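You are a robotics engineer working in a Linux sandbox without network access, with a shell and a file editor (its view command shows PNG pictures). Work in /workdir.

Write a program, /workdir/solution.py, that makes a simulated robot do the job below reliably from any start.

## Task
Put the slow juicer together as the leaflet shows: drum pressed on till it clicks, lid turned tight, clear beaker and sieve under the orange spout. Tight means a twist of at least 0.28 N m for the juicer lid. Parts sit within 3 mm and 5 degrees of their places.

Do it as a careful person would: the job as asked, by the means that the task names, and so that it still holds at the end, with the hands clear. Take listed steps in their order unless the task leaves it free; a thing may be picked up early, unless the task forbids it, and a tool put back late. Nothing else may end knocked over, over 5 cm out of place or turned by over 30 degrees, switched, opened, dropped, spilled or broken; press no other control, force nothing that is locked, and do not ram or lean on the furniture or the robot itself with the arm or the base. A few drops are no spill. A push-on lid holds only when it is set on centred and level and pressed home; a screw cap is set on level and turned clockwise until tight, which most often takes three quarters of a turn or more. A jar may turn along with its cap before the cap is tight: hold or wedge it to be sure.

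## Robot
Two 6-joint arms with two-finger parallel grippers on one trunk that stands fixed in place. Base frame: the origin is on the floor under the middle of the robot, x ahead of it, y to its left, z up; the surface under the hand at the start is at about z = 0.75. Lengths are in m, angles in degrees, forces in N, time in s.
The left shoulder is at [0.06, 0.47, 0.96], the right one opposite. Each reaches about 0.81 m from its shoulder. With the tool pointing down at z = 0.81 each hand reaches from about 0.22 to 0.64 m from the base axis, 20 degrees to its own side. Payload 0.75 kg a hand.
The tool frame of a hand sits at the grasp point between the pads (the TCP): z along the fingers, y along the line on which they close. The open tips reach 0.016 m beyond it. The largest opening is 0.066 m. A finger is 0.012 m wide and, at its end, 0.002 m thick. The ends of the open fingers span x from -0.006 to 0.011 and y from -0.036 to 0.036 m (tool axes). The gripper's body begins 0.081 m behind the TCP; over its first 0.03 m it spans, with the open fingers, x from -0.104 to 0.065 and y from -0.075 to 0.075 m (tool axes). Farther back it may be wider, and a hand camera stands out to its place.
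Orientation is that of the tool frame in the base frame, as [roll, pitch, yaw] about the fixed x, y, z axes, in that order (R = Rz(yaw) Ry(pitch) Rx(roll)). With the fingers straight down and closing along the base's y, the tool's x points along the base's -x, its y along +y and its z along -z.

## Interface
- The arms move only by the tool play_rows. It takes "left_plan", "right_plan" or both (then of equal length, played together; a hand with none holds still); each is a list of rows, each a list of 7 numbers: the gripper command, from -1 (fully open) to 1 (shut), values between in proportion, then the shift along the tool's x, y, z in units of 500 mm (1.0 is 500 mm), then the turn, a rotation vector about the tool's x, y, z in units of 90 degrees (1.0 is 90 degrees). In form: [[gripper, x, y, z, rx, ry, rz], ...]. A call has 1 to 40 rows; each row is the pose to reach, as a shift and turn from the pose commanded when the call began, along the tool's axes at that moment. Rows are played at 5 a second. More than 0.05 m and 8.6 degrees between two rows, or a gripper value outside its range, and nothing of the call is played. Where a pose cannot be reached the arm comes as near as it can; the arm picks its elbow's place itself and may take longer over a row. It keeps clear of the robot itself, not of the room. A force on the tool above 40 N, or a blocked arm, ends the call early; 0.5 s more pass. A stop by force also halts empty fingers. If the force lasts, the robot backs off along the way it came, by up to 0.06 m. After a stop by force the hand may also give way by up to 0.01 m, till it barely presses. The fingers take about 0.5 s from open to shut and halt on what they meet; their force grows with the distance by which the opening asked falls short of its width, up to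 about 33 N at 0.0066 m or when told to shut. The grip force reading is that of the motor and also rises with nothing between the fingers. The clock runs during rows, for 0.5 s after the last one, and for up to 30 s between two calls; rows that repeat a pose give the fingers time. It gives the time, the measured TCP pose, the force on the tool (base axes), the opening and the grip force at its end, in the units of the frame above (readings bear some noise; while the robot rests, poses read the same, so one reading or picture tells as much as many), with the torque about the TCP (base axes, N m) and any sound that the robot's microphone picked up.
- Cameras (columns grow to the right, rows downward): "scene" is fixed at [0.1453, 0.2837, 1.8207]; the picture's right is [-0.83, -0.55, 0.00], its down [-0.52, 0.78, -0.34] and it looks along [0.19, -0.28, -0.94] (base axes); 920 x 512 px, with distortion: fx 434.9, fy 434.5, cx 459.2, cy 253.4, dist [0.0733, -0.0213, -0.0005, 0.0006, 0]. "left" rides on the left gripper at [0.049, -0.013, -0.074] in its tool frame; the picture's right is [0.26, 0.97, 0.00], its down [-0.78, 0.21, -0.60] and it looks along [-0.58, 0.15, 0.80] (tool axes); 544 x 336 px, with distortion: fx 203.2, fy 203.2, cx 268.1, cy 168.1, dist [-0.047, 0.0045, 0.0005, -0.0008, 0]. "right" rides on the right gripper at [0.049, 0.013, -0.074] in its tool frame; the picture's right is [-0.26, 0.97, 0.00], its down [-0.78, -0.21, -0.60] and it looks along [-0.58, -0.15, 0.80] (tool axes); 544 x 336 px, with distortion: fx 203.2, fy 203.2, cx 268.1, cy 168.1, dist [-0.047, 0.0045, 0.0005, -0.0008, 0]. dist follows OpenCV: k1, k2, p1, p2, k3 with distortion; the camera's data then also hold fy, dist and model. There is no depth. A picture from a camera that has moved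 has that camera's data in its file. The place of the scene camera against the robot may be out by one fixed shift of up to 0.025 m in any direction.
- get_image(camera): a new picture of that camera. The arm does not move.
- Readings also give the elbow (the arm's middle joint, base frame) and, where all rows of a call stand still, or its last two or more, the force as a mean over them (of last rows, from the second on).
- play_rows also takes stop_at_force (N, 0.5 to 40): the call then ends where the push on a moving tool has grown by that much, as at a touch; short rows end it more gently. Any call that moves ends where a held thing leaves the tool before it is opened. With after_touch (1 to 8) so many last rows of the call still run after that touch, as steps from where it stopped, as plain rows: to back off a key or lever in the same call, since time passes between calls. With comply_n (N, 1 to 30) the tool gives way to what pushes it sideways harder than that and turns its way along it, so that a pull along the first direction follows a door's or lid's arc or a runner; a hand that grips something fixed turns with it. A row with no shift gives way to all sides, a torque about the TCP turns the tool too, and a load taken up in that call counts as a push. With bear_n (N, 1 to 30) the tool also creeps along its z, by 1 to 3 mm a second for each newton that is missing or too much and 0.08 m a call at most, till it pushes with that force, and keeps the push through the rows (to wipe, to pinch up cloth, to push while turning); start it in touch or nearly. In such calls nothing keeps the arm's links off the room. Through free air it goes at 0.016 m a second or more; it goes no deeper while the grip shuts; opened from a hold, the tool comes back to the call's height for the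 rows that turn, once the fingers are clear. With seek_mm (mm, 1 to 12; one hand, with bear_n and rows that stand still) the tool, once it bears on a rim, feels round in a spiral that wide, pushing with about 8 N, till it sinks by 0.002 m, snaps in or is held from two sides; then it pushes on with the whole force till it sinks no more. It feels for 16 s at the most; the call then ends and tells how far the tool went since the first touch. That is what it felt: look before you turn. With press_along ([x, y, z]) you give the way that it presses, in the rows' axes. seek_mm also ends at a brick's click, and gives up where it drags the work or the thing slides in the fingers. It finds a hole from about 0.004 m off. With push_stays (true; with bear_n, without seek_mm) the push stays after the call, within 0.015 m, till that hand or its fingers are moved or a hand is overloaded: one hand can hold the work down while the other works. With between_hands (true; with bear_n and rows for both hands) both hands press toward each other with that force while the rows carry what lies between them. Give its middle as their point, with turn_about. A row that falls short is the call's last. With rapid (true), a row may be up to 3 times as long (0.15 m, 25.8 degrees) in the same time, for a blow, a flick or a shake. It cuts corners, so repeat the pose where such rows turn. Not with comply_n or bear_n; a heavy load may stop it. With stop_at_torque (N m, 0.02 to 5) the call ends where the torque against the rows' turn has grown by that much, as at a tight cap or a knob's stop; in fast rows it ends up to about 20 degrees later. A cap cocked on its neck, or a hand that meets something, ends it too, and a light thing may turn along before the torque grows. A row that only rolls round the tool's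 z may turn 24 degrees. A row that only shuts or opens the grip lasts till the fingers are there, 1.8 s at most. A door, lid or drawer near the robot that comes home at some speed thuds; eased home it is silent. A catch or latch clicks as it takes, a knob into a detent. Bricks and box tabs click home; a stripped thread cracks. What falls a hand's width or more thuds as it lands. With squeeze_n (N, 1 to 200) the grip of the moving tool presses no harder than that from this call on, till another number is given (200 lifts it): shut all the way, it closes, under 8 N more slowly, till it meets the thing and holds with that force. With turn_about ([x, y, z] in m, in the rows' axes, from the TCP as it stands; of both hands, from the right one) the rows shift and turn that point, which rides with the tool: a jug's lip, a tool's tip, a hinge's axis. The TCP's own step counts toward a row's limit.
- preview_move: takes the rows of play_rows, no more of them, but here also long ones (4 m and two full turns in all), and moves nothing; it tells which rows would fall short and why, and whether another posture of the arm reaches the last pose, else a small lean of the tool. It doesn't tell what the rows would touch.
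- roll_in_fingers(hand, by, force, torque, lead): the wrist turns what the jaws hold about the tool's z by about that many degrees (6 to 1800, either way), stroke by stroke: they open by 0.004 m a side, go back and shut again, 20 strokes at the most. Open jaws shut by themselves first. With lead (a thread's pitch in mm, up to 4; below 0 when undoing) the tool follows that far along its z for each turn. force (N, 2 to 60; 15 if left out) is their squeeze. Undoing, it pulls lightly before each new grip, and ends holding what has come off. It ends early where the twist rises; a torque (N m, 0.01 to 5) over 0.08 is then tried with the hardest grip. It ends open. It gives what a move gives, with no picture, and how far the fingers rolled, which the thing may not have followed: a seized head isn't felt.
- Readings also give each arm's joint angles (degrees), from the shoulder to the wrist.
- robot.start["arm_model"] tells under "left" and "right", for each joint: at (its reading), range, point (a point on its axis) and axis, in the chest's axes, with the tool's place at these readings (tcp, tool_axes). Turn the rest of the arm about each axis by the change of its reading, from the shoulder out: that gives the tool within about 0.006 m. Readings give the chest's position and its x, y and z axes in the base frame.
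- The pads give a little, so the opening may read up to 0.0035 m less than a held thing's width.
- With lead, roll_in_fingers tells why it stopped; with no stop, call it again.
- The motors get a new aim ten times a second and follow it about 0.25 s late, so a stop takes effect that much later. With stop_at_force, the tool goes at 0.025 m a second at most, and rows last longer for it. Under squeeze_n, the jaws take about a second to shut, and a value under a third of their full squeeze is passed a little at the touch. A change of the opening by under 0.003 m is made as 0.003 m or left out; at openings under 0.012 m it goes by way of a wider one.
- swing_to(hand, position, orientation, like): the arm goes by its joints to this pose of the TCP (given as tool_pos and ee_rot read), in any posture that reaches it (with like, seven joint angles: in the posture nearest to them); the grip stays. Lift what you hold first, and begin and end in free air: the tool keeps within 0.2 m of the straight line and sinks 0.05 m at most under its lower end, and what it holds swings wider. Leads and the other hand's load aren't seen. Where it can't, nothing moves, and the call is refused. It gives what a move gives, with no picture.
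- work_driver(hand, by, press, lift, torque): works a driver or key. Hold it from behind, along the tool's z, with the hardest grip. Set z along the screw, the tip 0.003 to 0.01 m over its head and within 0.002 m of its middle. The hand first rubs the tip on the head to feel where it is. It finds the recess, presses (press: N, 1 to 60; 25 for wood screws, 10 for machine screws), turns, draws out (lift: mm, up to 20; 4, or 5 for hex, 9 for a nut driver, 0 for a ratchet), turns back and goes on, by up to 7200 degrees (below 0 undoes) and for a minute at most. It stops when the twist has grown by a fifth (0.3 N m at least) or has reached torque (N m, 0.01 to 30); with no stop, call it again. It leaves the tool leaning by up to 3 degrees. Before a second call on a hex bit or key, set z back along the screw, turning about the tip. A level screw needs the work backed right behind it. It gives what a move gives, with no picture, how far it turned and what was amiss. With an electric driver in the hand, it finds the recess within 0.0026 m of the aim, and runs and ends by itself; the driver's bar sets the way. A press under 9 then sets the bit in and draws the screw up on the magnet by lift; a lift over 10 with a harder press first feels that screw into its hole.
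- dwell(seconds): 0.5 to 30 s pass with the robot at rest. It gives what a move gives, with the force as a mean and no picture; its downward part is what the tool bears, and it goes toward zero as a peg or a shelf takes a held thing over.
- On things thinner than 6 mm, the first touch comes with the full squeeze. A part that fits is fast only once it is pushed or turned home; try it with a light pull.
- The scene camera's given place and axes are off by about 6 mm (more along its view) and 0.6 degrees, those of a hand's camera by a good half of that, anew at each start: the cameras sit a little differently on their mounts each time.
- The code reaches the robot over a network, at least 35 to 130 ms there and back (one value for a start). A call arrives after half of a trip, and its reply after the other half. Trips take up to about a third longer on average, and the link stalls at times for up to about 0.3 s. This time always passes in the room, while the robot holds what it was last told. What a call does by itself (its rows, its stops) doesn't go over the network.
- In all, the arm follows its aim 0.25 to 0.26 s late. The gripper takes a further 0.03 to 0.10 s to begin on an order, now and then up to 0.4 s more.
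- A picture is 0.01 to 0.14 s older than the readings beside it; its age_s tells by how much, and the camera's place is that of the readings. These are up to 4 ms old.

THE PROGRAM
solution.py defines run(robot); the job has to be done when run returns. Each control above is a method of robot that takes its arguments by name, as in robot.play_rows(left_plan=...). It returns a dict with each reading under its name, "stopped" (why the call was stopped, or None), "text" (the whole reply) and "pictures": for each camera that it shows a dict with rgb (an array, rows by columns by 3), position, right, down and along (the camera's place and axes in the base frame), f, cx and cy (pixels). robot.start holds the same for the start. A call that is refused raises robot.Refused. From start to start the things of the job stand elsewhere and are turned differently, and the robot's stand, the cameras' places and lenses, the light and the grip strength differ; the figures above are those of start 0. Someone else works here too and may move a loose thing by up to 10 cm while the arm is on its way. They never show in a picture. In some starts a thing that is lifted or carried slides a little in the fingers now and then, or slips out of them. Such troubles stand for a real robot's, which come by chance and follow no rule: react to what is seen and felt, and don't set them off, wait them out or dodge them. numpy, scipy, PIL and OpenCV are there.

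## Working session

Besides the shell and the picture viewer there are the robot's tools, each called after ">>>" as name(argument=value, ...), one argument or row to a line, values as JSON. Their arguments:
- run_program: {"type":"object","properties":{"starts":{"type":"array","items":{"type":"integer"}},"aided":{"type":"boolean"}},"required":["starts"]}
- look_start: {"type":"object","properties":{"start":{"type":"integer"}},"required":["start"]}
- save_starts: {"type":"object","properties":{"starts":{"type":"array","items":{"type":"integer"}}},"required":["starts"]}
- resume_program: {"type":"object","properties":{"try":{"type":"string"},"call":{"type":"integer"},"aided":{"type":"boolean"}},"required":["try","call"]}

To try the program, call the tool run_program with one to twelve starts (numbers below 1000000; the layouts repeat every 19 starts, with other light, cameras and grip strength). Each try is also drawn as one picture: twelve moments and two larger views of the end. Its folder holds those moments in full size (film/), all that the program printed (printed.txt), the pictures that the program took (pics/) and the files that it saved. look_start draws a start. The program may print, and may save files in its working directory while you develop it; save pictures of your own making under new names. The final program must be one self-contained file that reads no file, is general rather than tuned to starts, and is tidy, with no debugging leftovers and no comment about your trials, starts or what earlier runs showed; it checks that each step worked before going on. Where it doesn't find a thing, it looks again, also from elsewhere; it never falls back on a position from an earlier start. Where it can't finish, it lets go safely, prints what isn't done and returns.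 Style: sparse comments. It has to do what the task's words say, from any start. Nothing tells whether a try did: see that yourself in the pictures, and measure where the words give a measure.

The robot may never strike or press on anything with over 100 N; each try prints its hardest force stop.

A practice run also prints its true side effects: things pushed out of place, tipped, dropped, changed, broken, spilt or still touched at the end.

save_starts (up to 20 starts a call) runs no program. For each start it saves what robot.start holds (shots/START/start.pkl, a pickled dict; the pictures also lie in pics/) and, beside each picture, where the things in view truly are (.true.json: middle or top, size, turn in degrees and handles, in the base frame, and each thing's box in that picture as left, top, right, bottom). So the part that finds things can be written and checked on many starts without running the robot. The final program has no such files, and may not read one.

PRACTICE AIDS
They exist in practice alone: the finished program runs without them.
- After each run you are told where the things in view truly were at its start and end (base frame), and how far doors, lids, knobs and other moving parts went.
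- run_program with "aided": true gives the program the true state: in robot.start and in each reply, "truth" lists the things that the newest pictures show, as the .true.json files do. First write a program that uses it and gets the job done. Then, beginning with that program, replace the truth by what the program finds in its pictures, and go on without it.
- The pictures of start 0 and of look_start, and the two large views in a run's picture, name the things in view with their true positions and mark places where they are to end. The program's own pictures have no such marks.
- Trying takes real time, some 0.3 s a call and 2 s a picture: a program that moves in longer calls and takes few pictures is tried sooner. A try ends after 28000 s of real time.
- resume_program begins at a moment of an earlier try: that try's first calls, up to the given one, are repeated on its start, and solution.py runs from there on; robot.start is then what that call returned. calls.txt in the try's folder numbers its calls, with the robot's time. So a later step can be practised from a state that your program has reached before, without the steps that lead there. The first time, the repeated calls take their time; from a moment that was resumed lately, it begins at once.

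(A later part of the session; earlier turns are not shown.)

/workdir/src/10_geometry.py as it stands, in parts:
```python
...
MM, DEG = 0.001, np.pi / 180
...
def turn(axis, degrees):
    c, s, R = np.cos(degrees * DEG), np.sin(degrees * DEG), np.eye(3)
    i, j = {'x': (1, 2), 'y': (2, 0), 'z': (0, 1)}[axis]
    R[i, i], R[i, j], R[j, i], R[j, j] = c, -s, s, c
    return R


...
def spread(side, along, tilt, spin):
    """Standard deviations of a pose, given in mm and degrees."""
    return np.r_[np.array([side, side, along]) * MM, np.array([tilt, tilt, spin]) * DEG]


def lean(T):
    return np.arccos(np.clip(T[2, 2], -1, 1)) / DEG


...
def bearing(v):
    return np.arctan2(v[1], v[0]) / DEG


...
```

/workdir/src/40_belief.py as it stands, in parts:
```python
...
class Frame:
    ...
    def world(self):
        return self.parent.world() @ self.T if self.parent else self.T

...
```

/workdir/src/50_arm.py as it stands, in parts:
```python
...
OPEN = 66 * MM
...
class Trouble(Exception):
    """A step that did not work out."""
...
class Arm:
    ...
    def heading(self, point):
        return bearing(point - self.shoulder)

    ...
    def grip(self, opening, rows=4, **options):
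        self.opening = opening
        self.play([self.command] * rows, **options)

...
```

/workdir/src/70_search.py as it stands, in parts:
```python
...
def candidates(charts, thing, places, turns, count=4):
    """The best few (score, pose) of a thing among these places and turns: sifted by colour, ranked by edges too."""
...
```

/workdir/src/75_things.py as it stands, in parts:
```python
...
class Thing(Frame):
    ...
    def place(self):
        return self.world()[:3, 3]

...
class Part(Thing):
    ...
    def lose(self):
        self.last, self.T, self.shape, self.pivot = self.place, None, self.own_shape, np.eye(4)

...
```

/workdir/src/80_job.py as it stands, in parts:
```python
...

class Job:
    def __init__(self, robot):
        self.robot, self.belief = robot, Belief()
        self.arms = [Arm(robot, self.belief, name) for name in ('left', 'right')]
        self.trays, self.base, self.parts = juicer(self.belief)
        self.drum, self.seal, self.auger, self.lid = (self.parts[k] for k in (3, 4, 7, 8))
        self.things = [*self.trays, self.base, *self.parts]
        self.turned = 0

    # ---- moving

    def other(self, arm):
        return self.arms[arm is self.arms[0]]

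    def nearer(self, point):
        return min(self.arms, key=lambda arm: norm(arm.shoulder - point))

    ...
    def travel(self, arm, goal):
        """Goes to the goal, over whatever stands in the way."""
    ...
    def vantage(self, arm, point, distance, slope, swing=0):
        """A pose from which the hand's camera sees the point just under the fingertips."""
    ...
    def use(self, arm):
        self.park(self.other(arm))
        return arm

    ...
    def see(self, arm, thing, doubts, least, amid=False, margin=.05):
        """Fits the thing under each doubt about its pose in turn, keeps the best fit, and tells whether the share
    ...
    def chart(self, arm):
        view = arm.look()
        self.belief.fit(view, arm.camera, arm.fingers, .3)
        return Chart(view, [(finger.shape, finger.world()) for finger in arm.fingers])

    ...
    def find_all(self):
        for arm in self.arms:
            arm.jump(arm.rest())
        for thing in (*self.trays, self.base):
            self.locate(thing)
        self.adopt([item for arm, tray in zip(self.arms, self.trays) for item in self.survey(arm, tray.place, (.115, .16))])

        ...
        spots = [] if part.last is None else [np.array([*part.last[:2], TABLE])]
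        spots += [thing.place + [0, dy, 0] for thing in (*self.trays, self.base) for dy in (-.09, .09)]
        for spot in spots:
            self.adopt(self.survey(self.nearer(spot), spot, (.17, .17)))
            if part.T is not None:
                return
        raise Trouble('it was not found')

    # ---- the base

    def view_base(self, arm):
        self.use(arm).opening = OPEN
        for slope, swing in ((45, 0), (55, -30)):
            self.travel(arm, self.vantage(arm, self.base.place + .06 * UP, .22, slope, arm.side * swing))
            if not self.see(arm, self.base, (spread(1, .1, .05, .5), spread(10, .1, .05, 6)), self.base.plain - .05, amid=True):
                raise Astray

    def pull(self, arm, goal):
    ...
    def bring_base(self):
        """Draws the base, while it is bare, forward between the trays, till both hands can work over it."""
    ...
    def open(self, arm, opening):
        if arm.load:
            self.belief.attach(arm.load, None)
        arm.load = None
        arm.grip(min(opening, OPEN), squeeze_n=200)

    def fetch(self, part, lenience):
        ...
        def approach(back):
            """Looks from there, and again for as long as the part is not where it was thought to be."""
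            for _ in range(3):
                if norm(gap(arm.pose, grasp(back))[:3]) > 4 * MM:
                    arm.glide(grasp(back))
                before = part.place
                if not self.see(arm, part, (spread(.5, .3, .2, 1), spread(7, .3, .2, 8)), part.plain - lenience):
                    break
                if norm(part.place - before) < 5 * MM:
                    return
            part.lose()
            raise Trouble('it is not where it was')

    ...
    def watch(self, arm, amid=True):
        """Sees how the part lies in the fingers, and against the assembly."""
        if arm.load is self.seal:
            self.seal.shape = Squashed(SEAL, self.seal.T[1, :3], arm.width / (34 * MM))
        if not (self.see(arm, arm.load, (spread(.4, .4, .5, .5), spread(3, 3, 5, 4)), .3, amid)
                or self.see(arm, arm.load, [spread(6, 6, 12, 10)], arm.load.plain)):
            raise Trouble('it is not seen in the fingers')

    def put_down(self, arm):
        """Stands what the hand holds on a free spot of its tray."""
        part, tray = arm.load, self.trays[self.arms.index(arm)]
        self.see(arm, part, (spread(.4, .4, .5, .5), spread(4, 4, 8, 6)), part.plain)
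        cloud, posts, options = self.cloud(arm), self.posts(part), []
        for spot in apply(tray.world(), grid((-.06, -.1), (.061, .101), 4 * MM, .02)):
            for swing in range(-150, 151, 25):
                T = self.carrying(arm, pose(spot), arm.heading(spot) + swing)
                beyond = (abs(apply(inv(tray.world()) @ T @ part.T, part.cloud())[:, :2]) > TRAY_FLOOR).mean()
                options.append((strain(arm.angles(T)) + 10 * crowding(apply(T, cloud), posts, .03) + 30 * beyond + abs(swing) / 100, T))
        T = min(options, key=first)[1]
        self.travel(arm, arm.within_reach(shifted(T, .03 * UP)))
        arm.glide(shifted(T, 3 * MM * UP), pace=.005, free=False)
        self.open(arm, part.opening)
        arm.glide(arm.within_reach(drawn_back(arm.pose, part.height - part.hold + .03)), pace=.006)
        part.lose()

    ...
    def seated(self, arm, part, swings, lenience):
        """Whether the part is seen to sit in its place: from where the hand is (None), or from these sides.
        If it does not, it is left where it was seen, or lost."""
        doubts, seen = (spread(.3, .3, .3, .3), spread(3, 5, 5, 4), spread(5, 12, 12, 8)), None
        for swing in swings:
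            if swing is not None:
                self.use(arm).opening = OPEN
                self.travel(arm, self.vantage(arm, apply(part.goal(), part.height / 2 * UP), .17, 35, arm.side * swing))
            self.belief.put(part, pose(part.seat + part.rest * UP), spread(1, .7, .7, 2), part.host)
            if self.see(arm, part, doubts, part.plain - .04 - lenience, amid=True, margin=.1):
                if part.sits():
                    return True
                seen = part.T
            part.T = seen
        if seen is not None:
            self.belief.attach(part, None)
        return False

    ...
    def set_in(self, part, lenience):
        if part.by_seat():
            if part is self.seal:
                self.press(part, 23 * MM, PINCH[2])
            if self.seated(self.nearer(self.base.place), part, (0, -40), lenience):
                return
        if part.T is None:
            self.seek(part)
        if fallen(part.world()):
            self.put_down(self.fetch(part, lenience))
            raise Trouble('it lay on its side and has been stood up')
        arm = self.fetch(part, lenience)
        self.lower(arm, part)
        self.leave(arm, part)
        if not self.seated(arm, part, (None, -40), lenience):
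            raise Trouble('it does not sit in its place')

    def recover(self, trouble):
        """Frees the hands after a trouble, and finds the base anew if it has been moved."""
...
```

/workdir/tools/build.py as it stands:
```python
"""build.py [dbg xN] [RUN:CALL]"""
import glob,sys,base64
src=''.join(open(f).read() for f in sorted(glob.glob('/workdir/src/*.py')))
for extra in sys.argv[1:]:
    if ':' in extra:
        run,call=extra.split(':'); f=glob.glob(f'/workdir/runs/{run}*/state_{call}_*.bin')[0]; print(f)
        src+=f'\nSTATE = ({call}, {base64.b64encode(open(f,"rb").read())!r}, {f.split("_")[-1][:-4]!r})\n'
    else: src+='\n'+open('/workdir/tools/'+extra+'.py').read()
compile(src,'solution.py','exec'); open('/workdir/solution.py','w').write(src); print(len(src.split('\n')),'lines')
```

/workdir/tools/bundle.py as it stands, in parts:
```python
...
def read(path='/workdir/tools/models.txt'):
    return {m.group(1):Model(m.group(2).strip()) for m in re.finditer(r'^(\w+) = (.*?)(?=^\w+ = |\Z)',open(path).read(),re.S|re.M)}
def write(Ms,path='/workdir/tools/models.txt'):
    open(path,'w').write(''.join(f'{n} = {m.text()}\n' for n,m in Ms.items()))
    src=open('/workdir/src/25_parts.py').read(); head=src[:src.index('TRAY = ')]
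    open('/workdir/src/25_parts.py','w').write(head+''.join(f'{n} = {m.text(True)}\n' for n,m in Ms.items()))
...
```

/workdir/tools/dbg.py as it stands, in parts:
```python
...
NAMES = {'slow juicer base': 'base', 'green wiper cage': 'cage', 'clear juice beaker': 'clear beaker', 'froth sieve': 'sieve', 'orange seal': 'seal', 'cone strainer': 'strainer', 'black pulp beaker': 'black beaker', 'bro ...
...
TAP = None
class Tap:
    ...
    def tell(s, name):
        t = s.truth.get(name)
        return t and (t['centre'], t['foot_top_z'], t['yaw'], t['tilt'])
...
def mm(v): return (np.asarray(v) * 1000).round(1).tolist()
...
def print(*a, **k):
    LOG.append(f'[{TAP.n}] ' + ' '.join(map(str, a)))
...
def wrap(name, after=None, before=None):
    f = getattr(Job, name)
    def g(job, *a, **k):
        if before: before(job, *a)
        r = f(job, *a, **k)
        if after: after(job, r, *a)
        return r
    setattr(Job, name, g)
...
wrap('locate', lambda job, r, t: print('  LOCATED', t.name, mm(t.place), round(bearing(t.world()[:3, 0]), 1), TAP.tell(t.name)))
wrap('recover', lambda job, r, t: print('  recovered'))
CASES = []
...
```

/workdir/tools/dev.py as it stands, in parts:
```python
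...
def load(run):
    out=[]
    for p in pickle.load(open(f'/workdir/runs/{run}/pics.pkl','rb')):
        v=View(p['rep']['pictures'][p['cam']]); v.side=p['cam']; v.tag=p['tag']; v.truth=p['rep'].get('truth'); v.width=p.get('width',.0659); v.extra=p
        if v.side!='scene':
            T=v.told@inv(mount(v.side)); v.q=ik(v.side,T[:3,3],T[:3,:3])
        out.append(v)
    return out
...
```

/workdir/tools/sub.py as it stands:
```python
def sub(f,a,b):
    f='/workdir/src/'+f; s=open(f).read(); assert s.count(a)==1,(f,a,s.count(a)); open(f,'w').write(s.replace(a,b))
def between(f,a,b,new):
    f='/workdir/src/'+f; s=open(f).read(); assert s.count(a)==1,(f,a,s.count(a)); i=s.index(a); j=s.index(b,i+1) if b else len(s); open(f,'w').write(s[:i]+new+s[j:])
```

```bash
cd /workdir/tools; PYTHONPATH=. python3 - <<'E'
from sub import *
J='80_job.py'
sub(J,"""class Job:
    def __init__""","""class Job:
    # Doubts about a part: it is where it was; it has shifted; it has tipped.
    STANDING = spread(.5, .3, .2, 1), spread(7, .3, .2, 8), spread(5, 5, 9, 4)
    HELD = spread(.4, .4, .5, .5), spread(3, 3, 5, 4), spread(5, 9, 10, 6)
    SEATED = spread(.3, .3, .3, .3), spread(3, 5, 5, 4), spread(5, 12, 12, 8)

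    def __init__""")
sub(J,"(spread(.5, .3, .2, 1), spread(7, .3, .2, 8)), part.plain - lenience","self.STANDING, part.plain - lenience")
sub(J,"""        if not (self.see(arm, arm.load, (spread(.4, .4, .5, .5), spread(3, 3, 5, 4)), .3, amid)
                or self.see(arm, arm.load, [spread(6, 6, 12, 10)], arm.load.plain)):
""","""        if not self.see(arm, arm.load, self.HELD, .3, amid):
""")
sub(J,"(spread(.4, .4, .5, .5), spread(4, 4, 8, 6)), part.plain)","self.HELD, part.plain)")
sub(J,"""        doubts, seen = (spread(.3, .3, .3, .3), spread(3, 5, 5, 4), spread(5, 12, 12, 8)), None
""","""        seen = None
""")
sub(J,"self.see(arm, part, doubts, part.plain - .04","self.see(arm, part, self.SEATED, part.plain - .04")
sub(J,"""    # ---- the base
""",'''    def orient(self, part):
        """Looks across the spouts of a keyed part to tell how it is turned."""
        arm = self.use(self.nearer(part.place))
        arm.opening, swing = OPEN, (bearing(part.world()[:3, 0]) - arm.heading(part.place) + 90) % 180 - 90
        self.travel(arm, self.vantage(arm, part.place, .25, 25, swing))
        self.see(arm, part, self.STANDING, part.plain)
        turns = [part.world()[:3, :3] @ turn('z', angle) for angle in range(-40, 41)]
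        for _, T in candidates([self.chart(arm)], part, part.place[None], turns, 1):
            part.T = T

    # ---- the base
''')
sub(J,"""            raise Trouble('it lay on its side and has been stood up')
""","""            raise Trouble('it lay on its side and has been stood up')
        if part.keyed and part.last is not None:
            self.orient(part)
""")
s=open('dbg.py').read()
s=s.replace("wrap('recover',","wrap('orient', lambda job, r, part: print('  ORIENTED', round(bearing(part.world()[:3, 0]), 1), round(lean(part.world())), 'true', TAP.tell(part.name)))\nwrap('recover',")
open('dbg.py','w').write(s)
E
cd ..; python3 tools/build.py dbg x14 046_start84:157
```

```text
/workdir/runs/046_start84/state_157_before_drum.bin
1733 lines
```

>>> resume_program(
  try="046_start84",
  call=157,
  aided=true,
)

```text
start 84: the program ran to its end; ended at 490 s after 110 calls; force stops 0; side effects: none; picture: runs/049_start84/film.png
truly, at the start (base frame, m): slow juicer base middle [0.45, 0.005, 0.813], turned -90.0 degrees; green wiper cage middle [0.393, 0.227, 0.781], turned -88.0 degrees; clear juice beaker middle [0.274, 0.429, 0.786], turned -88.0 degrees; froth sieve middle [0.277, 0.335, 0.769], turned -88.0 degrees; orange seal middle [0.28, 0.253, 0.759], turned -88.0 degrees; cone strainer middle [0.401, -0.316, 0.786], turned -90.0 degrees; black pulp beaker middle [0.401, -0.41, 0.786], turned -90.0 degrees; brown auger middle [0.283, -0.2, 0.788], turned -90.0 degrees; cream feed cone middle [0.289, -0.292, 0.771], turned -90.0 degrees; black pusher middle [0.289, -0.386, 0.79], turned -90.0 degrees; juicing drum middle [0.388, 0.383, 0.779], turned -88.0 degrees; juicer lid middle [0.395, -0.206, 0.796], turned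 -90.0 degrees; juicer leaflet middle [0.655, 0.005, 0.883], turned -90.0 degrees; left juicer tray middle [0.336, 0.327, 0.756], turned -88.0 degrees; right juicer tray middle [0.345, -0.3, 0.756], turned -90.0 degrees; bar spoon middle [0.475, -0.36, 0.754], turned 88.0 degrees
truly, at the end (base frame, m): slow juicer base middle [0.347, 0.017, 0.813], turned -98.0 degrees; green wiper cage middle [0.393, 0.227, 0.781], turned -88.0 degrees; clear juice beaker middle [0.362, 0.11, 0.794], turned -98.0 degrees; froth sieve middle [0.362, 0.109, 0.819], turned -76.0 degrees; orange seal middle [0.28, 0.253, 0.759], turned -88.0 degrees; cone strainer middle [0.401, -0.316, 0.786], turned -90.0 degrees; black pulp beaker middle [0.334, -0.076, 0.794], turned -80.0 degrees; brown auger middle [0.283, -0.2, 0.788], turned -90.0 degrees; cream feed cone middle [0.289, -0.292, 0.771], turned -90.0 degrees; black pusher middle [0.289, -0.386, 0.79], turned -90.0 degrees; juicing drum middle [0.348, 0.018, 0.875], turned -98.0 degrees; juicer lid middle [0.395, -0.206, 0.796], turned -90.0 degrees; left juicer tray middle [0.336, 0.327, 0.756], turned -88.0 degrees; right juicer tray middle [0.345, -0.3, 0.756], turned -90.0 degrees; tall glass middle [0.54, 0.5, 0.825], turned -90.0 degrees; pint glass middle [0.52, 0.611, 0.825], turned -90.0 degrees
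[168] CORRUPT -17
[215] Drum: it does not sit in its place.
[265] DONE
```

```bash
cd /workdir; ls runs | tail -2; grep -v 'move' runs/049_start84/log.txt | cut -c1-170 | grep -v 'play' | grep -v ' fit ' | head -60
```

```text
048_start89
049_start84
[157] == [157] before drum  cpu 1
[157]   choose drum left [0.4, 20.0, 1.0, -26.5, -40.0]
[157]   choose drum right [inf, 20.0, 1.0, 143.5, 130.0]
[166]   held 2.3
[168]     watch drum belief [-13.4, 365.0, -70.0] 2.7 true [-9.2, 367.3, -74.0] 2 yaw 11.0
[168] CORRUPT -17
[170]     watch drum belief [-6.5, 2.8, 57.0] 0.2 true [-5.6, 4.3, 58.0] 0 yaw -17.0
[172]     watch drum belief [0.1, 1.5, 31.9] 1.7 true [-0.4, 3.0, 30.0] 2 yaw -17.0
[177]     watch drum belief [-0.1, -0.4, 15.8] 0.4 true [0.9, 1.1, 16.0] 0 yaw -17.0
[184]     watch drum belief [0.7, -1.2, 8.7] 0.8 true [1.0, 0.1, 9.0] 1 yaw -17.0
[186]     watch drum belief [1.5, -0.6, 15.7] 0.7 true [1.0, 0.1, 15.0] 1 yaw -17.0
[193]     watch drum belief [0.7, -1.1, 8.8] 0.8 true [1.0, 0.1, 8.0] 1 yaw -17.0
[195]     watch drum belief [0.9, 0.6, 14.5] 0.9 true [0.9, 1.1, 14.0] 1 yaw -17.0
[201]     watch drum belief [0.8, -1.4, 8.7] 0.8 true [1.0, 0.1, 8.0] 1 yaw -17.0
[203]     watch drum belief [1.1, -0.4, 13.5] 0.7 true [0.9, 1.1, 13.0] 1 yaw -18.0
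[209]     watch drum belief [0.9, -1.3, 8.7] 0.7 true [1.0, 0.1, 9.0] 1 yaw -17.0
[209]   lowered drum belief [0.9, -1.3, 8.7] 0.7 true [1.0, 0.1, 9.0] 1 yaw -17.0
[215]   NOT SEATED drum belief [0.8, -1.2, 9.1] 0.6 true [1.0, 0.1, 9.0] 1 yaw -17.0
[215] Drum: it does not sit in its place.
[216]   recovered
[220]   NOT SEATED drum belief [0.9, -1.1, 8.9] 0.6 true [1.0, 0.1, 9.0] 1 yaw -17.0
[223]   ORIENTED -23.7 1 true ([0.348, 0.017, 0.884], [0.859, 0.91], -115.0, 1)
[223]   choose drum left [0.0, 20.0, 1.0, -65.4, -50.0]
[223]   choose drum right [0.0, 20.0, 1.0, 54.6, 70.0]
[235]   held 2.7
[237]     watch drum belief [-0.6, 1.9, 30.0] 1.0 true [-0.4, 3.0, 29.0] 1 yaw -16.0
[239]     watch drum belief [-4.9, 6.8, 54.5] 0.4 true [-4.1, 7.5, 54.0] 1 yaw -1.0
[241]     watch drum belief [-1.3, 2.6, 32.4] 0.5 true [-1.5, 3.8, 32.0] 1 yaw -1.0
[246]     watch drum belief [0.4, -1.3, 16.0] 0.2 true [0.0, 0.0, 17.0] 0 yaw -1.0
[253]     watch drum belief [0.6, -0.7, 0.3] 0.2 true [1.0, 0.1, 1.0] 0 yaw -1.0
[253]   lowered drum belief [0.6, -0.7, 0.3] 0.2 true [1.0, 0.1, 1.0] 0 yaw -1.0
[257]   SEATED drum belief [0.5, -0.7, 0.1] 0.2 true [1.0, 0.1, 1.0] 0 yaw -1.0
[264]    call 264 says None | heard: snap
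[265] DONE
[266]   recovered
```

```bash
cd /workdir/tools; cat > x13.py <<'E'

RNG = np.random.default_rng(int(time.time()))
TODO = {n for n in NAMES.values() if RNG.random() < .75}
_follow2 = Arm.follow
def follow(self, path, free=True, **o):
    p = self.load
    if p and p.name in TODO and sys._getframe(1).f_code.co_name == 'travel' and sys._getframe(2).f_code.co_name == 'lower':
        TODO.discard(p.name); k = RNG.integers(1, len(path) + 1); _follow2(self, path[:k])
        at = p.place; p.lose(); self.load = None; self.grip(min(p.width + 9 * MM, OPEN), 3, squeeze_n=200)
        print('DROPPED', p.name, f'{k}/{len(path)} from', mm(at)); raise Trouble('it slipped out of the fingers')
    return _follow2(self, path, free, **o)
Arm.follow = follow
_seek = Job.seek
class GiveUp(Exception): pass
def seek(job, part):
    try: return _seek(job, part)
    except Trouble:
        part.misses = getattr(part, 'misses', 0) + 1
        if part.misses > 0: raise GiveUp
        raise
Job.seek = seek
_mount = Job.mount
def mount(job, part):
    try: _mount(job, part)
    except (GiveUp, Trouble) as e:
        print('FAILED', part.name, repr(e), TAP.tell(part.name))
        if part.name in ('drum', 'lid'): raise Trouble('end')
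        job.recover(None)
        if part.T is not None: part.lose()
        job.parts = [p for p in job.parts if p is not part and p.host is not part]
Job.mount = mount
def work(job):
    job.find_all(); job.bring_base()
    for part in list(job.parts):
        if part in job.parts: job.mount(part)
Job.work = work
E
cd ..
python3 tools/build.py dbg x13
```

```text
1750 lines
```

>>> run_program(
  starts=[92,93,94,95],
  aided=true,
)

```text
start 92: the program ran to its end; ended at 2123 s after 1057 calls; force stops 4, the hardest at 54 N; side effects: none; picture: runs/050_start92/film.png
truly, at the start (base frame, m): slow juicer base middle [0.464, -0.047, 0.813], turned -93.0 degrees; green wiper cage middle [0.382, 0.158, 0.781], turned -92.0 degrees; clear juice beaker middle [0.276, 0.367, 0.786], turned -92.0 degrees; froth sieve middle [0.273, 0.273, 0.769], turned -92.0 degrees; orange seal middle [0.27, 0.191, 0.759], turned -92.0 degrees; cone strainer middle [0.389, -0.407, 0.786], turned -89.0 degrees; black pulp beaker middle [0.39, -0.501, 0.786], turned -89.0 degrees; brown auger middle [0.268, -0.294, 0.788], turned -89.0 degrees; cream feed cone middle [0.276, -0.385, 0.771], turned -89.0 degrees; black pusher middle [0.278, -0.479, 0.79], turned -89.0 degrees; juicing drum middle [0.386, 0.315, 0.779], turned -92.0 degrees; juicer lid middle [0.38, -0.297, 0.796], turned -89.0 degrees; bar spoon middle [0.475, -0.41, 0.754], turned 88.0 degrees; left juicer tray middle [0.331, 0.261, 0.756], turned -92.0 degrees; juicer leaflet middle [0.655, -0.045, 0.883], turned -90.0 degrees; right juicer tray middle [0.332, -0.392, 0.756], turned -89.0 degrees
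truly, at the end (base frame, m): slow juicer base middle [0.324, -0.072, 0.813], turned -97.0 degrees; green wiper cage middle [0.324, -0.072, 0.883], turned -128.0 degrees; clear juice beaker middle [0.313, 0.352, 0.786], turned 38.0 degrees; froth sieve middle [0.252, 0.297, 0.769], turned -139.0 degrees; orange seal middle [0.271, 0.359, 0.77], turned -11.0 degrees; cone strainer middle [0.324, -0.071, 0.888], turned -22.0 degrees; black pulp beaker middle [0.313, -0.164, 0.794], turned -58.0 degrees; brown auger middle [0.324, -0.071, 0.898], turned -89.0 degrees; cream feed cone middle [0.324, -0.071, 0.979], turned -43.0 degrees; black pusher middle [0.255, -0.52, 0.79], turned 4.0 degrees; juicing drum middle [0.324, -0.071, 0.875], turned -96.0 degrees; juicer lid middle [0.324, -0.072, 0.932], turned 167.0 degrees; right juicer tray middle [0.332, -0.392, 0.756], turned -89.0 degrees; pint glass middle [0.52, 0.561, 0.825], turned -90.0 degrees; tall glass middle [0.54, 0.45, 0.825], turned -90.0 degrees; bar spoon middle [0.475, -0.41, 0.754], turned 88.0 degrees
[83] Base: the base is not where it was; looking again.
[132] DROPPED clear beaker 12/24 from [342.2, 240.1, 903.1]
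[132] Clear beaker: it slipped out of the fingers.
[158] Clear beaker: it lay on its side and has been stood up.
[217] Clear beaker: it catches on its way down.
[277] Clear beaker: it catches on its way down.
[340] Clear beaker: it catches on its way down.
[404] Clear beaker: it catches on its way down.
[428] Clear beaker: it is not seen in the fingers.
[491] Clear beaker: it catches on its way down.
[491] FAILED clear beaker Trouble('the clear beaker could not be fitted') ([0.336, 0.02, 0.794], [0.762, 0.827], -26.0, 179)
[539] DROPPED drum 4/20 from [383.1, 311.8, 842.7]
[539] Drum: it slipped out of the fingers.
[604] DROPPED seal 15/20 from [319.1, 27.3, 951.9]
[604] Seal: it slipped out of the fingers.
[624] Seal: the left arm cannot reach.
[627] Seal: the left arm was held up.
[630] Seal: the left arm was held up.
[633] Seal: the left arm was held up.
[636] Seal: the left arm was held up.
[639] Seal: it slipped out of the fingers.
[650] Seal: it is not where it was.
[650] FAILED seal Trouble('the seal could not be fitted') ([0.271, 0.359, 0.77], [0.75, 0.79], -11.0, 53)
[667] DROPPED cage 3/15 from [382.0, 156.4, 825.9]
[667] Cage: it slipped out of the fingers.
[722] DROPPED strainer 4/20 from [392.2, -402.7, 848.4]
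[722] Strainer: it slipped out of the fingers.
[783] DROPPED auger 1/16 from [269.5, -285.6, 796.0]
[783] Auger: it slipped out of the fingers.
[889] The lid is tight: 1.19 N m after 108 degrees.
[905] DROPPED feed cone 1/20 from [279.1, -383.8, 796.1]
[905] Feed cone: it slipped out of the fingers.
[923] Feed cone: the fingers did not close on it.
[971] DROPPED pusher 14/25 from [326.6, -429.3, 976.9]
[971] Pusher: it slipped out of the fingers.
[981] Pusher: it is not where it was.
[990] Pusher: it is not where it was.
[999] Pusher: it is not where it was.
[1008] Pusher: it is not where it was.
[1019] Pusher: it is not where it was.
[1031] Pusher: it is not where it was.
[1052] Pusher: the fingers did not close on it.
[1052] FAILED pusher Trouble('the pusher could not be fitted') ([0.254, -0.52, 0.791], [0.754, 0.827], 5.0, 178)
[1054] The juicer is put together.

start 93: the program ran to its end; ended at 204 s after 94 calls; force stops 0; side effects: none; picture: runs/050_start93/film.png
truly, at the start (base frame, m): slow juicer base middle [0.5, 0.055, 0.813], turned -90.0 degrees; green wiper cage middle [0.428, 0.264, 0.781], turned -92.0 degrees; clear juice beaker middle [0.325, 0.474, 0.786], turned -92.0 degrees; froth sieve middle [0.321, 0.38, 0.769], turned -92.0 degrees; orange seal middle [0.318, 0.298, 0.759], turned -92.0 degrees; cone strainer middle [0.451, -0.266, 0.786], turned -90.0 degrees; black pulp beaker middle [0.451, -0.36, 0.786], turned -90.0 degrees; brown auger middle [0.333, -0.15, 0.788], turned -90.0 degrees; cream feed cone middle [0.339, -0.242, 0.771], turned -90.0 degrees; black pusher middle [0.339, -0.336, 0.79], turned -90.0 degrees; juicing drum middle [0.435, 0.42, 0.779], turned -92.0 degrees; juicer lid middle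 [0.445, -0.156, 0.796], turned -90.0 degrees; left juicer tray middle [0.379, 0.368, 0.756], turned -92.0 degrees; right juicer tray middle [0.395, -0.25, 0.756], turned -90.0 degrees; juicer leaflet middle [0.705, 0.055, 0.883], turned -90.0 degrees; bar spoon middle [0.525, -0.31, 0.754], turned 88.0 degrees
truly, at the end (base frame, m): slow juicer base middle [0.353, 0.06, 0.813], turned -83.0 degrees; green wiper cage middle [0.429, 0.256, 0.781], turned -81.0 degrees; clear juice beaker middle [0.382, 0.313, 0.783], turned 62.0 degrees; froth sieve middle [0.321, 0.38, 0.769], turned -92.0 degrees; orange seal middle [0.318, 0.298, 0.759], turned -92.0 degrees; cone strainer middle [0.451, -0.266, 0.786], turned -90.0 degrees; black pulp beaker middle [0.451, -0.36, 0.786], turned -90.0 degrees; brown auger middle [0.333, -0.15, 0.788], turned -90.0 degrees; cream feed cone middle [0.339, -0.242, 0.771], turned -90.0 degrees; black pusher middle [0.339, -0.336, 0.79], turned -90.0 degrees; juicing drum middle [0.436, 0.421, 0.779], turned -92.0 degrees; juicer lid middle [0.445, -0.156, 0.796], turned -90.0 degrees; left juicer tray middle [0.379, 0.368, 0.756], turned -92.0 degrees; right juicer tray middle [0.395, -0.25, 0.756], turned -90.0 degrees; mug middle [0.57, 0.445, 0.797], turned 110.0 degrees
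[81] DROPPED clear beaker 12/25 from [372.6, 364.6, 909.6]
[81] Clear beaker: it slipped out of the fingers.
[90] Clear beaker: it is not where it was.
[92] FAILED clear beaker GiveUp() ([0.382, 0.313, 0.783], [0.745, 0.821], 62.0, 90)
[92] Stopped: the left arm cannot reach. Not fitted: clear beaker, black beaker, sieve, drum, seal, cage, strainer, auger, lid, feed cone, pusher.
[92] While withdrawing: the left arm cannot reach.

start 94: the program ran to its end; ended at 290 s after 156 calls; force stops 0; side effects: none; picture: runs/050_start94/film.png
truly, at the start (base frame, m): slow juicer base middle [0.5, 0.055, 0.813], turned -90.0 degrees; green wiper cage middle [0.427, 0.282, 0.781], turned -91.0 degrees; clear juice beaker middle [0.319, 0.49, 0.786], turned -91.0 degrees; froth sieve middle [0.317, 0.396, 0.769], turned -91.0 degrees; orange seal middle [0.316, 0.314, 0.759], turned -91.0 degrees; cone strainer middle [0.442, -0.282, 0.786], turned -91.0 degrees; black pulp beaker middle [0.441, -0.376, 0.786], turned -91.0 degrees; brown auger middle [0.326, -0.165, 0.788], turned -91.0 degrees; cream feed cone middle [0.331, -0.257, 0.771], turned -91.0 degrees; black pusher middle [0.329, -0.351, 0.79], turned -91.0 degrees; juicing drum middle [0.43, 0.439, 0.779], turned -91.0 degrees; juicer lid middle [0.438, -0.172, 0.796], turned -91.0 degrees; right juicer tray middle [0.386, -0.266, 0.756], turned -91.0 degrees; bar spoon middle [0.525, -0.31, 0.754], turned 88.0 degrees; left juicer tray middle [0.375, 0.385, 0.756], turned -91.0 degrees; blue ice cream ball middle [0.613, -0.22, 0.779], turned -10.0 degrees
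truly, at the end (base frame, m): slow juicer base middle [0.389, 0.047, 0.813], turned -91.0 degrees; green wiper cage middle [0.427, 0.282, 0.781], turned -91.0 degrees; clear juice beaker middle [0.319, 0.49, 0.786], turned -91.0 degrees; froth sieve middle [0.317, 0.396, 0.769], turned -91.0 degrees; orange seal middle [0.316, 0.314, 0.759], turned -91.0 degrees; cone strainer middle [0.442, -0.282, 0.786], turned -91.0 degrees; black pulp beaker middle [0.441, -0.376, 0.786], turned -91.0 degrees; brown auger middle [0.326, -0.165, 0.788], turned -91.0 degrees; cream feed cone middle [0.331, -0.257, 0.771], turned -91.0 degrees; black pusher middle [0.329, -0.351, 0.79], turned -91.0 degrees; juicing drum middle [0.43, 0.439, 0.779], turned -91.0 degrees; juicer lid middle [0.438, -0.172, 0.796], turned -91.0 degrees; left juicer tray middle [0.375, 0.385, 0.756], turned -91.0 degrees; paper straw middle [0.573, 0.631, 0.858], turned -84.0 degrees; paper straw middle [0.545, 0.68, 0.858], turned 145.0 degrees; paper straw middle [0.552, 0.686, 0.858], turned 134.0 degrees
[89] Base: the base is not where it was; looking again.
[152] Stopped: the base could not be brought within reach. Not fitted: clear beaker, black beaker, sieve, drum, seal, cage, strainer, auger, lid, feed cone, pusher.

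start 95: the program ran to its end; ended at 236 s after 98 calls; force stops 0; side effects: none; picture: runs/050_start95/film.png
truly, at the start (base frame, m): slow juicer base middle [0.55, 0.055, 0.813], turned -90.0 degrees; green wiper cage middle [0.487, 0.29, 0.781], turned -90.0 degrees; clear juice beaker middle [0.376, 0.497, 0.786], turned -90.0 degrees; froth sieve middle [0.375, 0.403, 0.769], turned -90.0 degrees; orange seal middle [0.375, 0.321, 0.759], turned -90.0 degrees; cone strainer middle [0.484, -0.308, 0.786], turned -91.0 degrees; black pulp beaker middle [0.483, -0.402, 0.786], turned -91.0 degrees; brown auger middle [0.369, -0.189, 0.788], turned -91.0 degrees; cream feed cone middle [0.373, -0.282, 0.771], turned -91.0 degrees; black pusher middle [0.371, -0.376, 0.79], turned -91.0 degrees; juicing drum middle [0.488, 0.447, 0.779], turned -90.0 degrees; juicer lid middle [0.48, -0.198, 0.796], turned -91.0 degrees; right juicer tray middle [0.429, -0.291, 0.756], turned -91.0 degrees; left juicer tray middle [0.433, 0.392, 0.756], turned -90.0 degrees; bar spoon middle [0.575, -0.31, 0.754], turned 88.0 degrees
truly, at the end (base frame, m): slow juicer base middle [0.401, 0.055, 0.813], turned -92.0 degrees; green wiper cage middle [0.498, 0.282, 0.783], turned -102.0 degrees; clear juice beaker middle [0.455, 0.342, 0.783], turned -97.0 degrees; froth sieve middle [0.374, 0.403, 0.769], turned -91.0 degrees; orange seal middle [0.375, 0.321, 0.759], turned -90.0 degrees; cone strainer middle [0.484, -0.308, 0.786], turned -91.0 degrees; black pulp beaker middle [0.483, -0.402, 0.786], turned -91.0 degrees; brown auger middle [0.369, -0.189, 0.788], turned -91.0 degrees; cream feed cone middle [0.373, -0.282, 0.771], turned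 -91.0 degrees; black pusher middle [0.371, -0.376, 0.79], turned -91.0 degrees; juicing drum middle [0.489, 0.448, 0.779], turned -90.0 degrees; juicer lid middle [0.48, -0.198, 0.796], turned -91.0 degrees; left juicer tray middle [0.433, 0.392, 0.756], turned -90.0 degrees; right juicer tray middle [0.429, -0.291, 0.756], turned -91.0 degrees
truly, parts that move: window handle turns from 0 (shut) to 90 (open) degrees: 0 at the start, 0 to 0 on the way, 0 at the end
[26] Base: the base is not where it was; looking again.
[79] DROPPED clear beaker 13/27 from [422.4, 388.6, 910.4]
[79] Clear beaker: it slipped out of the fingers.
[94] Clear beaker: it is not where it was.
[96] FAILED clear beaker GiveUp() ([0.455, 0.342, 0.783], [0.741, 0.825], -97.0, 90)
[96] Stopped: the left arm cannot reach. Not fitted: clear beaker, black beaker, sieve, drum, seal, cage, strainer, auger, lid, feed cone, pusher.
[96] While withdrawing: the left arm cannot reach.
```

```bash
cd /workdir
grep -v 'move' runs/050_start94/log.txt | cut -c1-150 | awk '!/ fit / || /\[(2[0-9]|3[0-2]|8[0-9]|9[0-9])\]/' | head -120
```

```text
[4]   LOCATED left tray [365.6, 385.2, 750.0] 2.7 ([0.375, 0.385, 0.756], [0.75, 0.762], -91.0, 0)
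[7]   LOCATED right tray [379.0, -265.4, 750.0] -0.3 ([0.386, -0.266, 0.756], [0.75, 0.762], -91.0, 0)
[9]   LOCATED base [497.9, 55.1, 750.0] -0.4 ([0.5, 0.055, 0.813], [0.75, 0.876], -90.0, 0)
[21]    fit right  0.56 d2.7
[23]    fit right  0.37 d0.7
[23]   survey: missing [] clear 0.46 0.31 0.29; black 0.57 0.31 0.18; sieve 0.50 0.29 0.28; drum 0.55 0.23 0.17; seal 0.62 0.16; cage 0.57 0.13 0.11; 
[23] == [23] found  cpu 29
[26]    fit base 0.86 d5.9
[26]    fit base 0.86 d5.9
[28]    fit base 0.84 d3.1
[28]    fit base 0.85 d3.1
[28]   base at [0.496 0.065 0.75 ] 0.3 ([0.5, 0.055, 0.813], [0.75, 0.876], -90.0, 0)
[30]    fit base 0.77 d3.4
[30]    fit base 0.77 d3.5
[36]      play l pull [455.0, 70.5, 869.8] F [-1.3, -1.2, -2.4] T [-0.12, 0.05, -0.28] w 5.3
[38]      play l pull [455.1, 70.4, 869.9] F [-2.0, 0.1, -6.2] T [-0.2, -0.16, -0.29] w 5.3
[40]      play l pull [454.5, 70.5, 870.5] F [-0.5, -1.5, -7.2] T [-0.2, -0.17, -0.33] w 5.3
[42]    call 42 says stopped in row 5 (left hand): the held thing left the tool; the commanded pose is now the measured one | stopped in row 5 (left h
[42]      play l pull [438.9, 72.1, 878.0] F [0.6, -1.4, 0.0] T [-0.02, 0.01, 0.08] w 0.0
[50]   base at [0.488 0.068 0.75 ] 0.6 ([0.496, 0.058, 0.813], [0.75, 0.876], -90.0, 0)
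[56]      play l pull [446.5, 72.5, 870.2] F [3.8, -2.9, -2.5] T [-0.13, 0.06, -0.33] w 5.0
[58]      play l pull [446.6, 72.4, 870.3] F [3.8, -4.0, -5.9] T [-0.24, -0.11, -0.35] w 5.0
[60]      play l pull [446.0, 72.7, 870.4] F [2.7, -3.3, -8.2] T [-0.16, -0.17, -0.29] w 5.0
[62]    call 62 says stopped in row 5 (left hand): the held thing left the tool; the commanded pose is now the measured one | stopped in row 5 (left h
[62]      play l pull [426.0, 72.8, 878.5] F [0.6, -1.0, 0.1] T [-0.06, 0.05, 0.05] w 0.0
[70]   base at [0.479 0.071 0.75 ] 0.4 ([0.49, 0.06, 0.813], [0.75, 0.876], -90.0, 0)
[75]      play l pull [437.7, 74.1, 870.7] F [-1.9, -0.5, -4.6] T [-0.22, -0.09, -0.18] w 5.0
[77]      play l pull [437.4, 74.2, 870.8] F [4.0, -4.0, -3.9] T [-0.11, 0.08, -0.26] w 5.0
[79]      play l pull [437.3, 74.2, 870.9] F [7.5, -7.1, -6.7] T [-0.13, -0.04, -0.26] w 5.0
[80]    fit base 0.72 d0.1
[81]    call 81 says stopped in row 5 (left hand): the held thing left the tool; the commanded pose is now the measured one | stopped in row 5 (left h
[81]      play l pull [417.3, 74.8, 878.8] F [0.9, -1.3, 0.2] T [-0.02, 0.02, -0.01] w 0.0
[87]    fit base 0.86 d10.7
[87]    fit base 0.86 d10.7
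[89]    fit base 0.21 d4.0
[89]    fit base 0.25 d42.6
[89] Base: the base is not where it was; looking again.
[92]    fit base 0.92 d1.0
[92]    fit base 0.57 d4.7
[92]    fit base 0.52 d9.2
[92]   LOCATED base [392.0, 42.0, 750.1] 0.5 ([0.406, 0.035, 0.813], [0.75, 0.876], -90.0, 0)
[95]    fit base 0.85 d3.5
[95]    fit base 0.85 d3.5
[97]    fit base 0.81 d2.6
[97]    fit base 0.81 d2.5
[97]   base at [0.394 0.045 0.75 ] -0.5 ([0.406, 0.035, 0.813], [0.75, 0.876], -90.0, 0)
[99]    fit base 0.81 d1.4
[99]    fit base 0.82 d1.4
[105]      play l pull [352.0, 50.6, 870.0] F [0.2, -2.1, -5.3] T [-0.16, -0.11, -0.23] w 5.0
[107]      play l pull [351.3, 51.3, 870.5] F [-0.3, -1.9, -7.6] T [-0.28, -0.16, -0.36] w 5.0
[109]      play l pull [350.9, 51.3, 871.1] F [-0.7, -0.7, -6.8] T [-0.16, -0.12, -0.26] w 5.0
[111]    call 111 says stopped in row 5 (left hand): the held thing left the tool; the commanded pose is now the measured one | stopped in row 5 (left
[111]      play l pull [338.2, 56.9, 878.5] F [-1.2, 0.5, 0.6] T [-0.01, -0.06, 0.03] w 0.0
[119]   base at [0.388 0.049 0.75 ] -1.2 ([0.403, 0.038, 0.813], [0.75, 0.876], -91.0, 0)
[124]      play l pull [346.0, 54.9, 869.3] F [4.9, -6.9, -0.8] T [-0.07, 0.18, -0.23] w 5.3
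[126]      play l pull [346.0, 54.8, 869.4] F [5.9, -7.0, -5.3] T [-0.13, 0.06, -0.37] w 5.3
[128]      play l pull [345.3, 55.3, 869.6] F [5.8, -8.2, -7.4] T [-0.15, -0.14, -0.26] w 5.3
[130]    call 130 says stopped in row 5 (left hand): the held thing left the tool; the commanded pose is now the measured one | stopped in row 5 (left
[130]      play l pull [331.9, 60.7, 881.8] F [1.9, -2.7, 0.5] T [0.11, 0.06, -0.02] w 0.0
[138]   base at [0.377 0.056 0.75 ] -1.3 ([0.393, 0.044, 0.813], [0.75, 0.876], -91.0, 0)
[143]      play l pull [335.1, 60.4, 870.4] F [0.0, -2.8, -4.5] T [-0.16, -0.09, -0.24] w 5.0
[145]      play l pull [334.8, 60.6, 870.7] F [5.3, -6.3, -6.9] T [0.02, -0.16, -0.23] w 5.0
[147]      play l pull [334.0, 61.3, 870.5] F [2.5, -4.5, -8.5] T [-0.16, -0.17, -0.23] w 5.0
[149]    call 149 says stopped in row 5 (left hand): the held thing left the tool; the commanded pose is now the measured one | stopped in row 5 (left
[149]      play l pull [317.4, 65.4, 880.0] F [-0.3, -0.9, 1.1] T [0.07, 0.02, 0.03] w 0.0
[152] Stopped: the base could not be brought within reach. Not fitted: clear beaker, black beaker, sieve, drum, seal, cage, strainer, auger, lid, feed
[154]   recovered
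```

```bash
cd /workdir; grep -v 'move' runs/050_start95/log.txt | cut -c1-150 | head -42 | tail -36; echo;  grep -v 'move' runs/050_start92/log.txt | cut -c1-150 | grep -v ' fit ' | sed -n 4,50p; grep ' fit ' runs/050_start92/log.txt | grep '^\[8[0-9]\]'
```

```text
[7]    fit right  0.58 d27.7
[7]   LOCATED right tray [423.3, -285.6, 750.0] 2.2 ([0.429, -0.291, 0.756], [0.75, 0.762], -91.0, 0)
[9]    fit base 0.88 d8.6
[9]    fit base 0.56 d21.6
[9]    fit base 0.87 d33.4
[9]   LOCATED base [540.5, 62.9, 750.0] 1.1 ([0.55, 0.055, 0.813], [0.75, 0.876], -90.0, 0)
[12]    fit left t 0.60 d2.1
[14]    fit left t 0.63 d2.8
[16]    fit left t 0.69 d1.1
[19]    fit right  0.50 d3.6
[21]    fit right  0.54 d3.6
[23]    fit right  0.35 d0.6
[23]   survey: missing [] clear 0.48 0.28 0.27; black 0.59 0.29 0.18; sieve 0.58 0.33 0.24; drum 0.52 0.18 0.15; seal 0.65; cage 0.58 0.12 0.11; strai
[23] == [23] found  cpu 29
[26]    fit base 0.21 d40.3
[26]    fit base 0.21 d54.0
[26] Base: the base is not where it was; looking again.
[29]    fit base 0.89 d3.9
[29]    fit base 0.56 d18.6
[29]    fit base 0.89 d25.9
[29]   LOCATED base [450.1, 38.2, 750.1] 1.5 ([0.46, 0.033, 0.813], [0.75, 0.876], -89.0, 0)
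[32]    fit base 0.85 d12.1
[32]    fit base 0.85 d12.1
[34]    fit base 0.81 d2.3
[34]    fit base 0.81 d2.4
[34]   base at [0.455 0.035 0.75 ] 0.8 ([0.46, 0.033, 0.813], [0.75, 0.876], -89.0, 0)
[36]    fit base 0.80 d2.3
[36]    fit base 0.80 d2.4
[40]      play l pull [411.0, 38.3, 869.2] F [0.1, -0.8, -3.4] T [-0.24, 0.0, -0.19] w 4.7
[41]    fit base 0.73 d0.3
[42]      play l pull [410.9, 38.2, 869.2] F [3.0, -4.4, -6.4] T [-0.14, -0.02, -0.08] w 4.7
[43]    fit base 0.72 d0.2
[44]      play l pull [410.2, 38.2, 869.3] F [3.5, -4.5, -6.6] T [-0.21, -0.06, -0.17] w 4.7
[45]    fit base 0.72 d0.2
[46]      play l pull [398.1, 45.7, 869.8] F [15.4, -11.8, -8.4] T [-0.11, 0.12, -0.14] w 4.7
[47]    fit base 0.73 d0.7

[23]   survey: missing [] clear 0.51 0.32 0.26; black 0.59 0.30 0.22; sieve 0.61 0.25 0.23; drum 0.54 0.21 0.19; seal 0.66 0.15; cage 0.60 0.15 0.07; 
[23] == [23] found  cpu 29
[27]   base at [ 0.468 -0.048  0.75 ] -3.2 ([0.464, -0.047, 0.813], [0.75, 0.876], -93.0, 0)
[33]      play r pull [421.9, -48.5, 869.0] F [1.1, 1.2, -0.4] T [0.07, 0.12, 0.19] w 4.8
[35]      play r pull [421.8, -48.4, 869.0] F [1.4, 2.2, -6.0] T [0.21, 0.0, 0.29] w 4.8
[37]      play r pull [421.4, -48.6, 869.1] F [2.8, 4.1, -8.6] T [0.3, -0.01, 0.33] w 5.0
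[39]      play r pull [408.6, -55.5, 870.1] F [14.6, 12.6, -8.8] T [0.13, -0.01, 0.39] w 4.8
[41]      play r pull [388.6, -61.2, 871.3] F [14.5, 8.6, -11.1] T [0.05, -0.19, 0.29] w 4.8
[43]      play r pull [365.8, -62.9, 872.6] F [16.5, 6.2, -11.3] T [0.02, -0.16, 0.32] w 4.5
[45]      play r pull [339.2, -63.2, 873.6] F [15.5, 5.5, -10.6] T [-0.01, -0.19, 0.28] w 4.2
[47]      play r pull [314.5, -62.6, 874.9] F [15.9, 4.4, -8.3] T [-0.02, -0.23, 0.24] w 4.2
[49]      play r pull [289.8, -61.9, 875.0] F [15.0, 7.6, -6.9] T [-0.06, -0.13, 0.18] w 3.9
[51]    call 51 says stopped in row 4 (right hand): the held thing left the tool; the commanded pose is now the measured one | stopped in row 4 (right
[51]      play r pull [241.5, -56.8, 870.9] F [-0.3, -0.4, -0.4] T [0.06, -0.03, 0.0] w 0.0
[59]   base at [ 0.333 -0.059  0.75 ] -5.1 ([0.346, -0.067, 0.813], [0.75, 0.876], -97.0, 0)
[67]      play r pull [286.9, -59.0, 869.2] F [1.3, 4.0, -4.0] T [0.24, -0.04, 0.29] w 4.8
[69]      play r pull [286.3, -59.5, 869.5] F [3.0, 7.2, -3.7] T [0.12, -0.02, 0.39] w 5.0
[71]      play r pull [285.2, -60.2, 869.6] F [5.2, 7.8, -9.2] T [0.11, -0.05, 0.34] w 4.8
[73]      play r pull [275.9, -65.8, 870.2] F [11.4, 10.2, -9.8] T [0.01, 0.0, 0.4] w 4.8
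[75]      play r pull [271.7, -66.4, 870.3] F [11.4, 8.1, -9.1] T [0.02, 0.02, 0.38] w 4.8
[83] Base: the base is not where it was; looking again.
[85]   LOCATED base [384.8, -49.0, 749.9] -7.0 ([0.399, -0.058, 0.813], [0.75, 0.876], -98.0, 0)
[89]   base at [ 0.385 -0.049  0.75 ] -6.6 ([0.399, -0.058, 0.813], [0.75, 0.876], -98.0, 0)
[94]      play r pull [339.8, -45.4, 869.9] F [1.4, 3.7, -4.4] T [0.29, -0.03, 0.14] w 4.8
[96]      play r pull [339.0, -45.9, 869.9] F [1.3, 2.6, -7.3] T [0.24, -0.07, 0.15] w 4.8
[98]      play r pull [338.1, -46.6, 870.1] F [2.2, 4.1, -9.2] T [0.23, -0.04, 0.15] w 4.8
[100]      play r pull [331.1, -51.5, 870.5] F [11.7, 11.0, -8.6] T [0.06, 0.06, 0.33] w 4.5
[102]      play r pull [311.4, -58.1, 871.4] F [13.3, 10.1, -11.4] T [0.02, -0.06, 0.27] w 4.8
[104]      play r pull [290.8, -60.5, 872.6] F [12.1, 7.3, -13.4] T [0.06, -0.12, 0.19] w 4.5
[106]      play r pull [270.6, -61.3, 873.7] F [12.3, 6.2, -11.4] T [0.0, -0.17, 0.21] w 4.2
[108]      play r pull [265.6, -60.8, 874.2] F [12.8, 5.8, -13.7] T [0.02, 0.0, 0.22] w 4.2
[116]   base at [ 0.311 -0.065  0.75 ] -5.3 ([0.324, -0.072, 0.813], [0.75, 0.876], -97.0, 0)
[121]   base at [ 0.317 -0.068  0.75 ] -7.9 ([0.324, -0.072, 0.813], [0.75, 0.876], -97.0, 0)
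[121] == [121] before clear beaker  cpu 42
[121]   choose clear beaker left [0.4, 20.0, 0.0, -60.0, -70.0]
[121]   choose clear beaker right [inf, 20.0, 0.0, 130.0, 90.0]
[128]   held 57.7
[130]     watch clear beaker belief [-106.5, 333.2, 17.0] 0.2 true [-101.1, 335.9, 16.0] 0 yaw 5.0
[132]    call 132 says None | heard: thud
[132] DROPPED clear beaker 12/24 from [342.2, 240.1, 903.1]
[132] Clear beaker: it slipped out of the fingers.
[133]   recovered
[139]   survey: missing [] clear 0.32 0.30 0.29
[139]   SOUGHT clear beaker [253.2, 226.1, 783.5] 90 true ([0.278, 0.232, 0.783], [0.754, 0.813], -71.0, 90)
[139]   choose clear beaker left [27.7, 45.0, 0.0, 0.0, 0.0]
[139]   choose clear beaker right [inf, 70.0, 0.0, 0.0, 0.0]
[150]   held 57.7
[81]    fit base 0.92 d0.6
[81]    fit base 0.92 d0.7
[83]    fit base 0.15 d1.7
[83]    fit base 0.20 d23.3
[85]    fit base 0.88 d1.6
[85]    fit base 0.49 d13.1
[85]    fit base 0.87 d24.2
[87]    fit base 0.88 d0.5
[87]    fit base 0.88 d0.5
[89]    fit base 0.87 d0.6
[89]    fit base 0.87 d0.6
```

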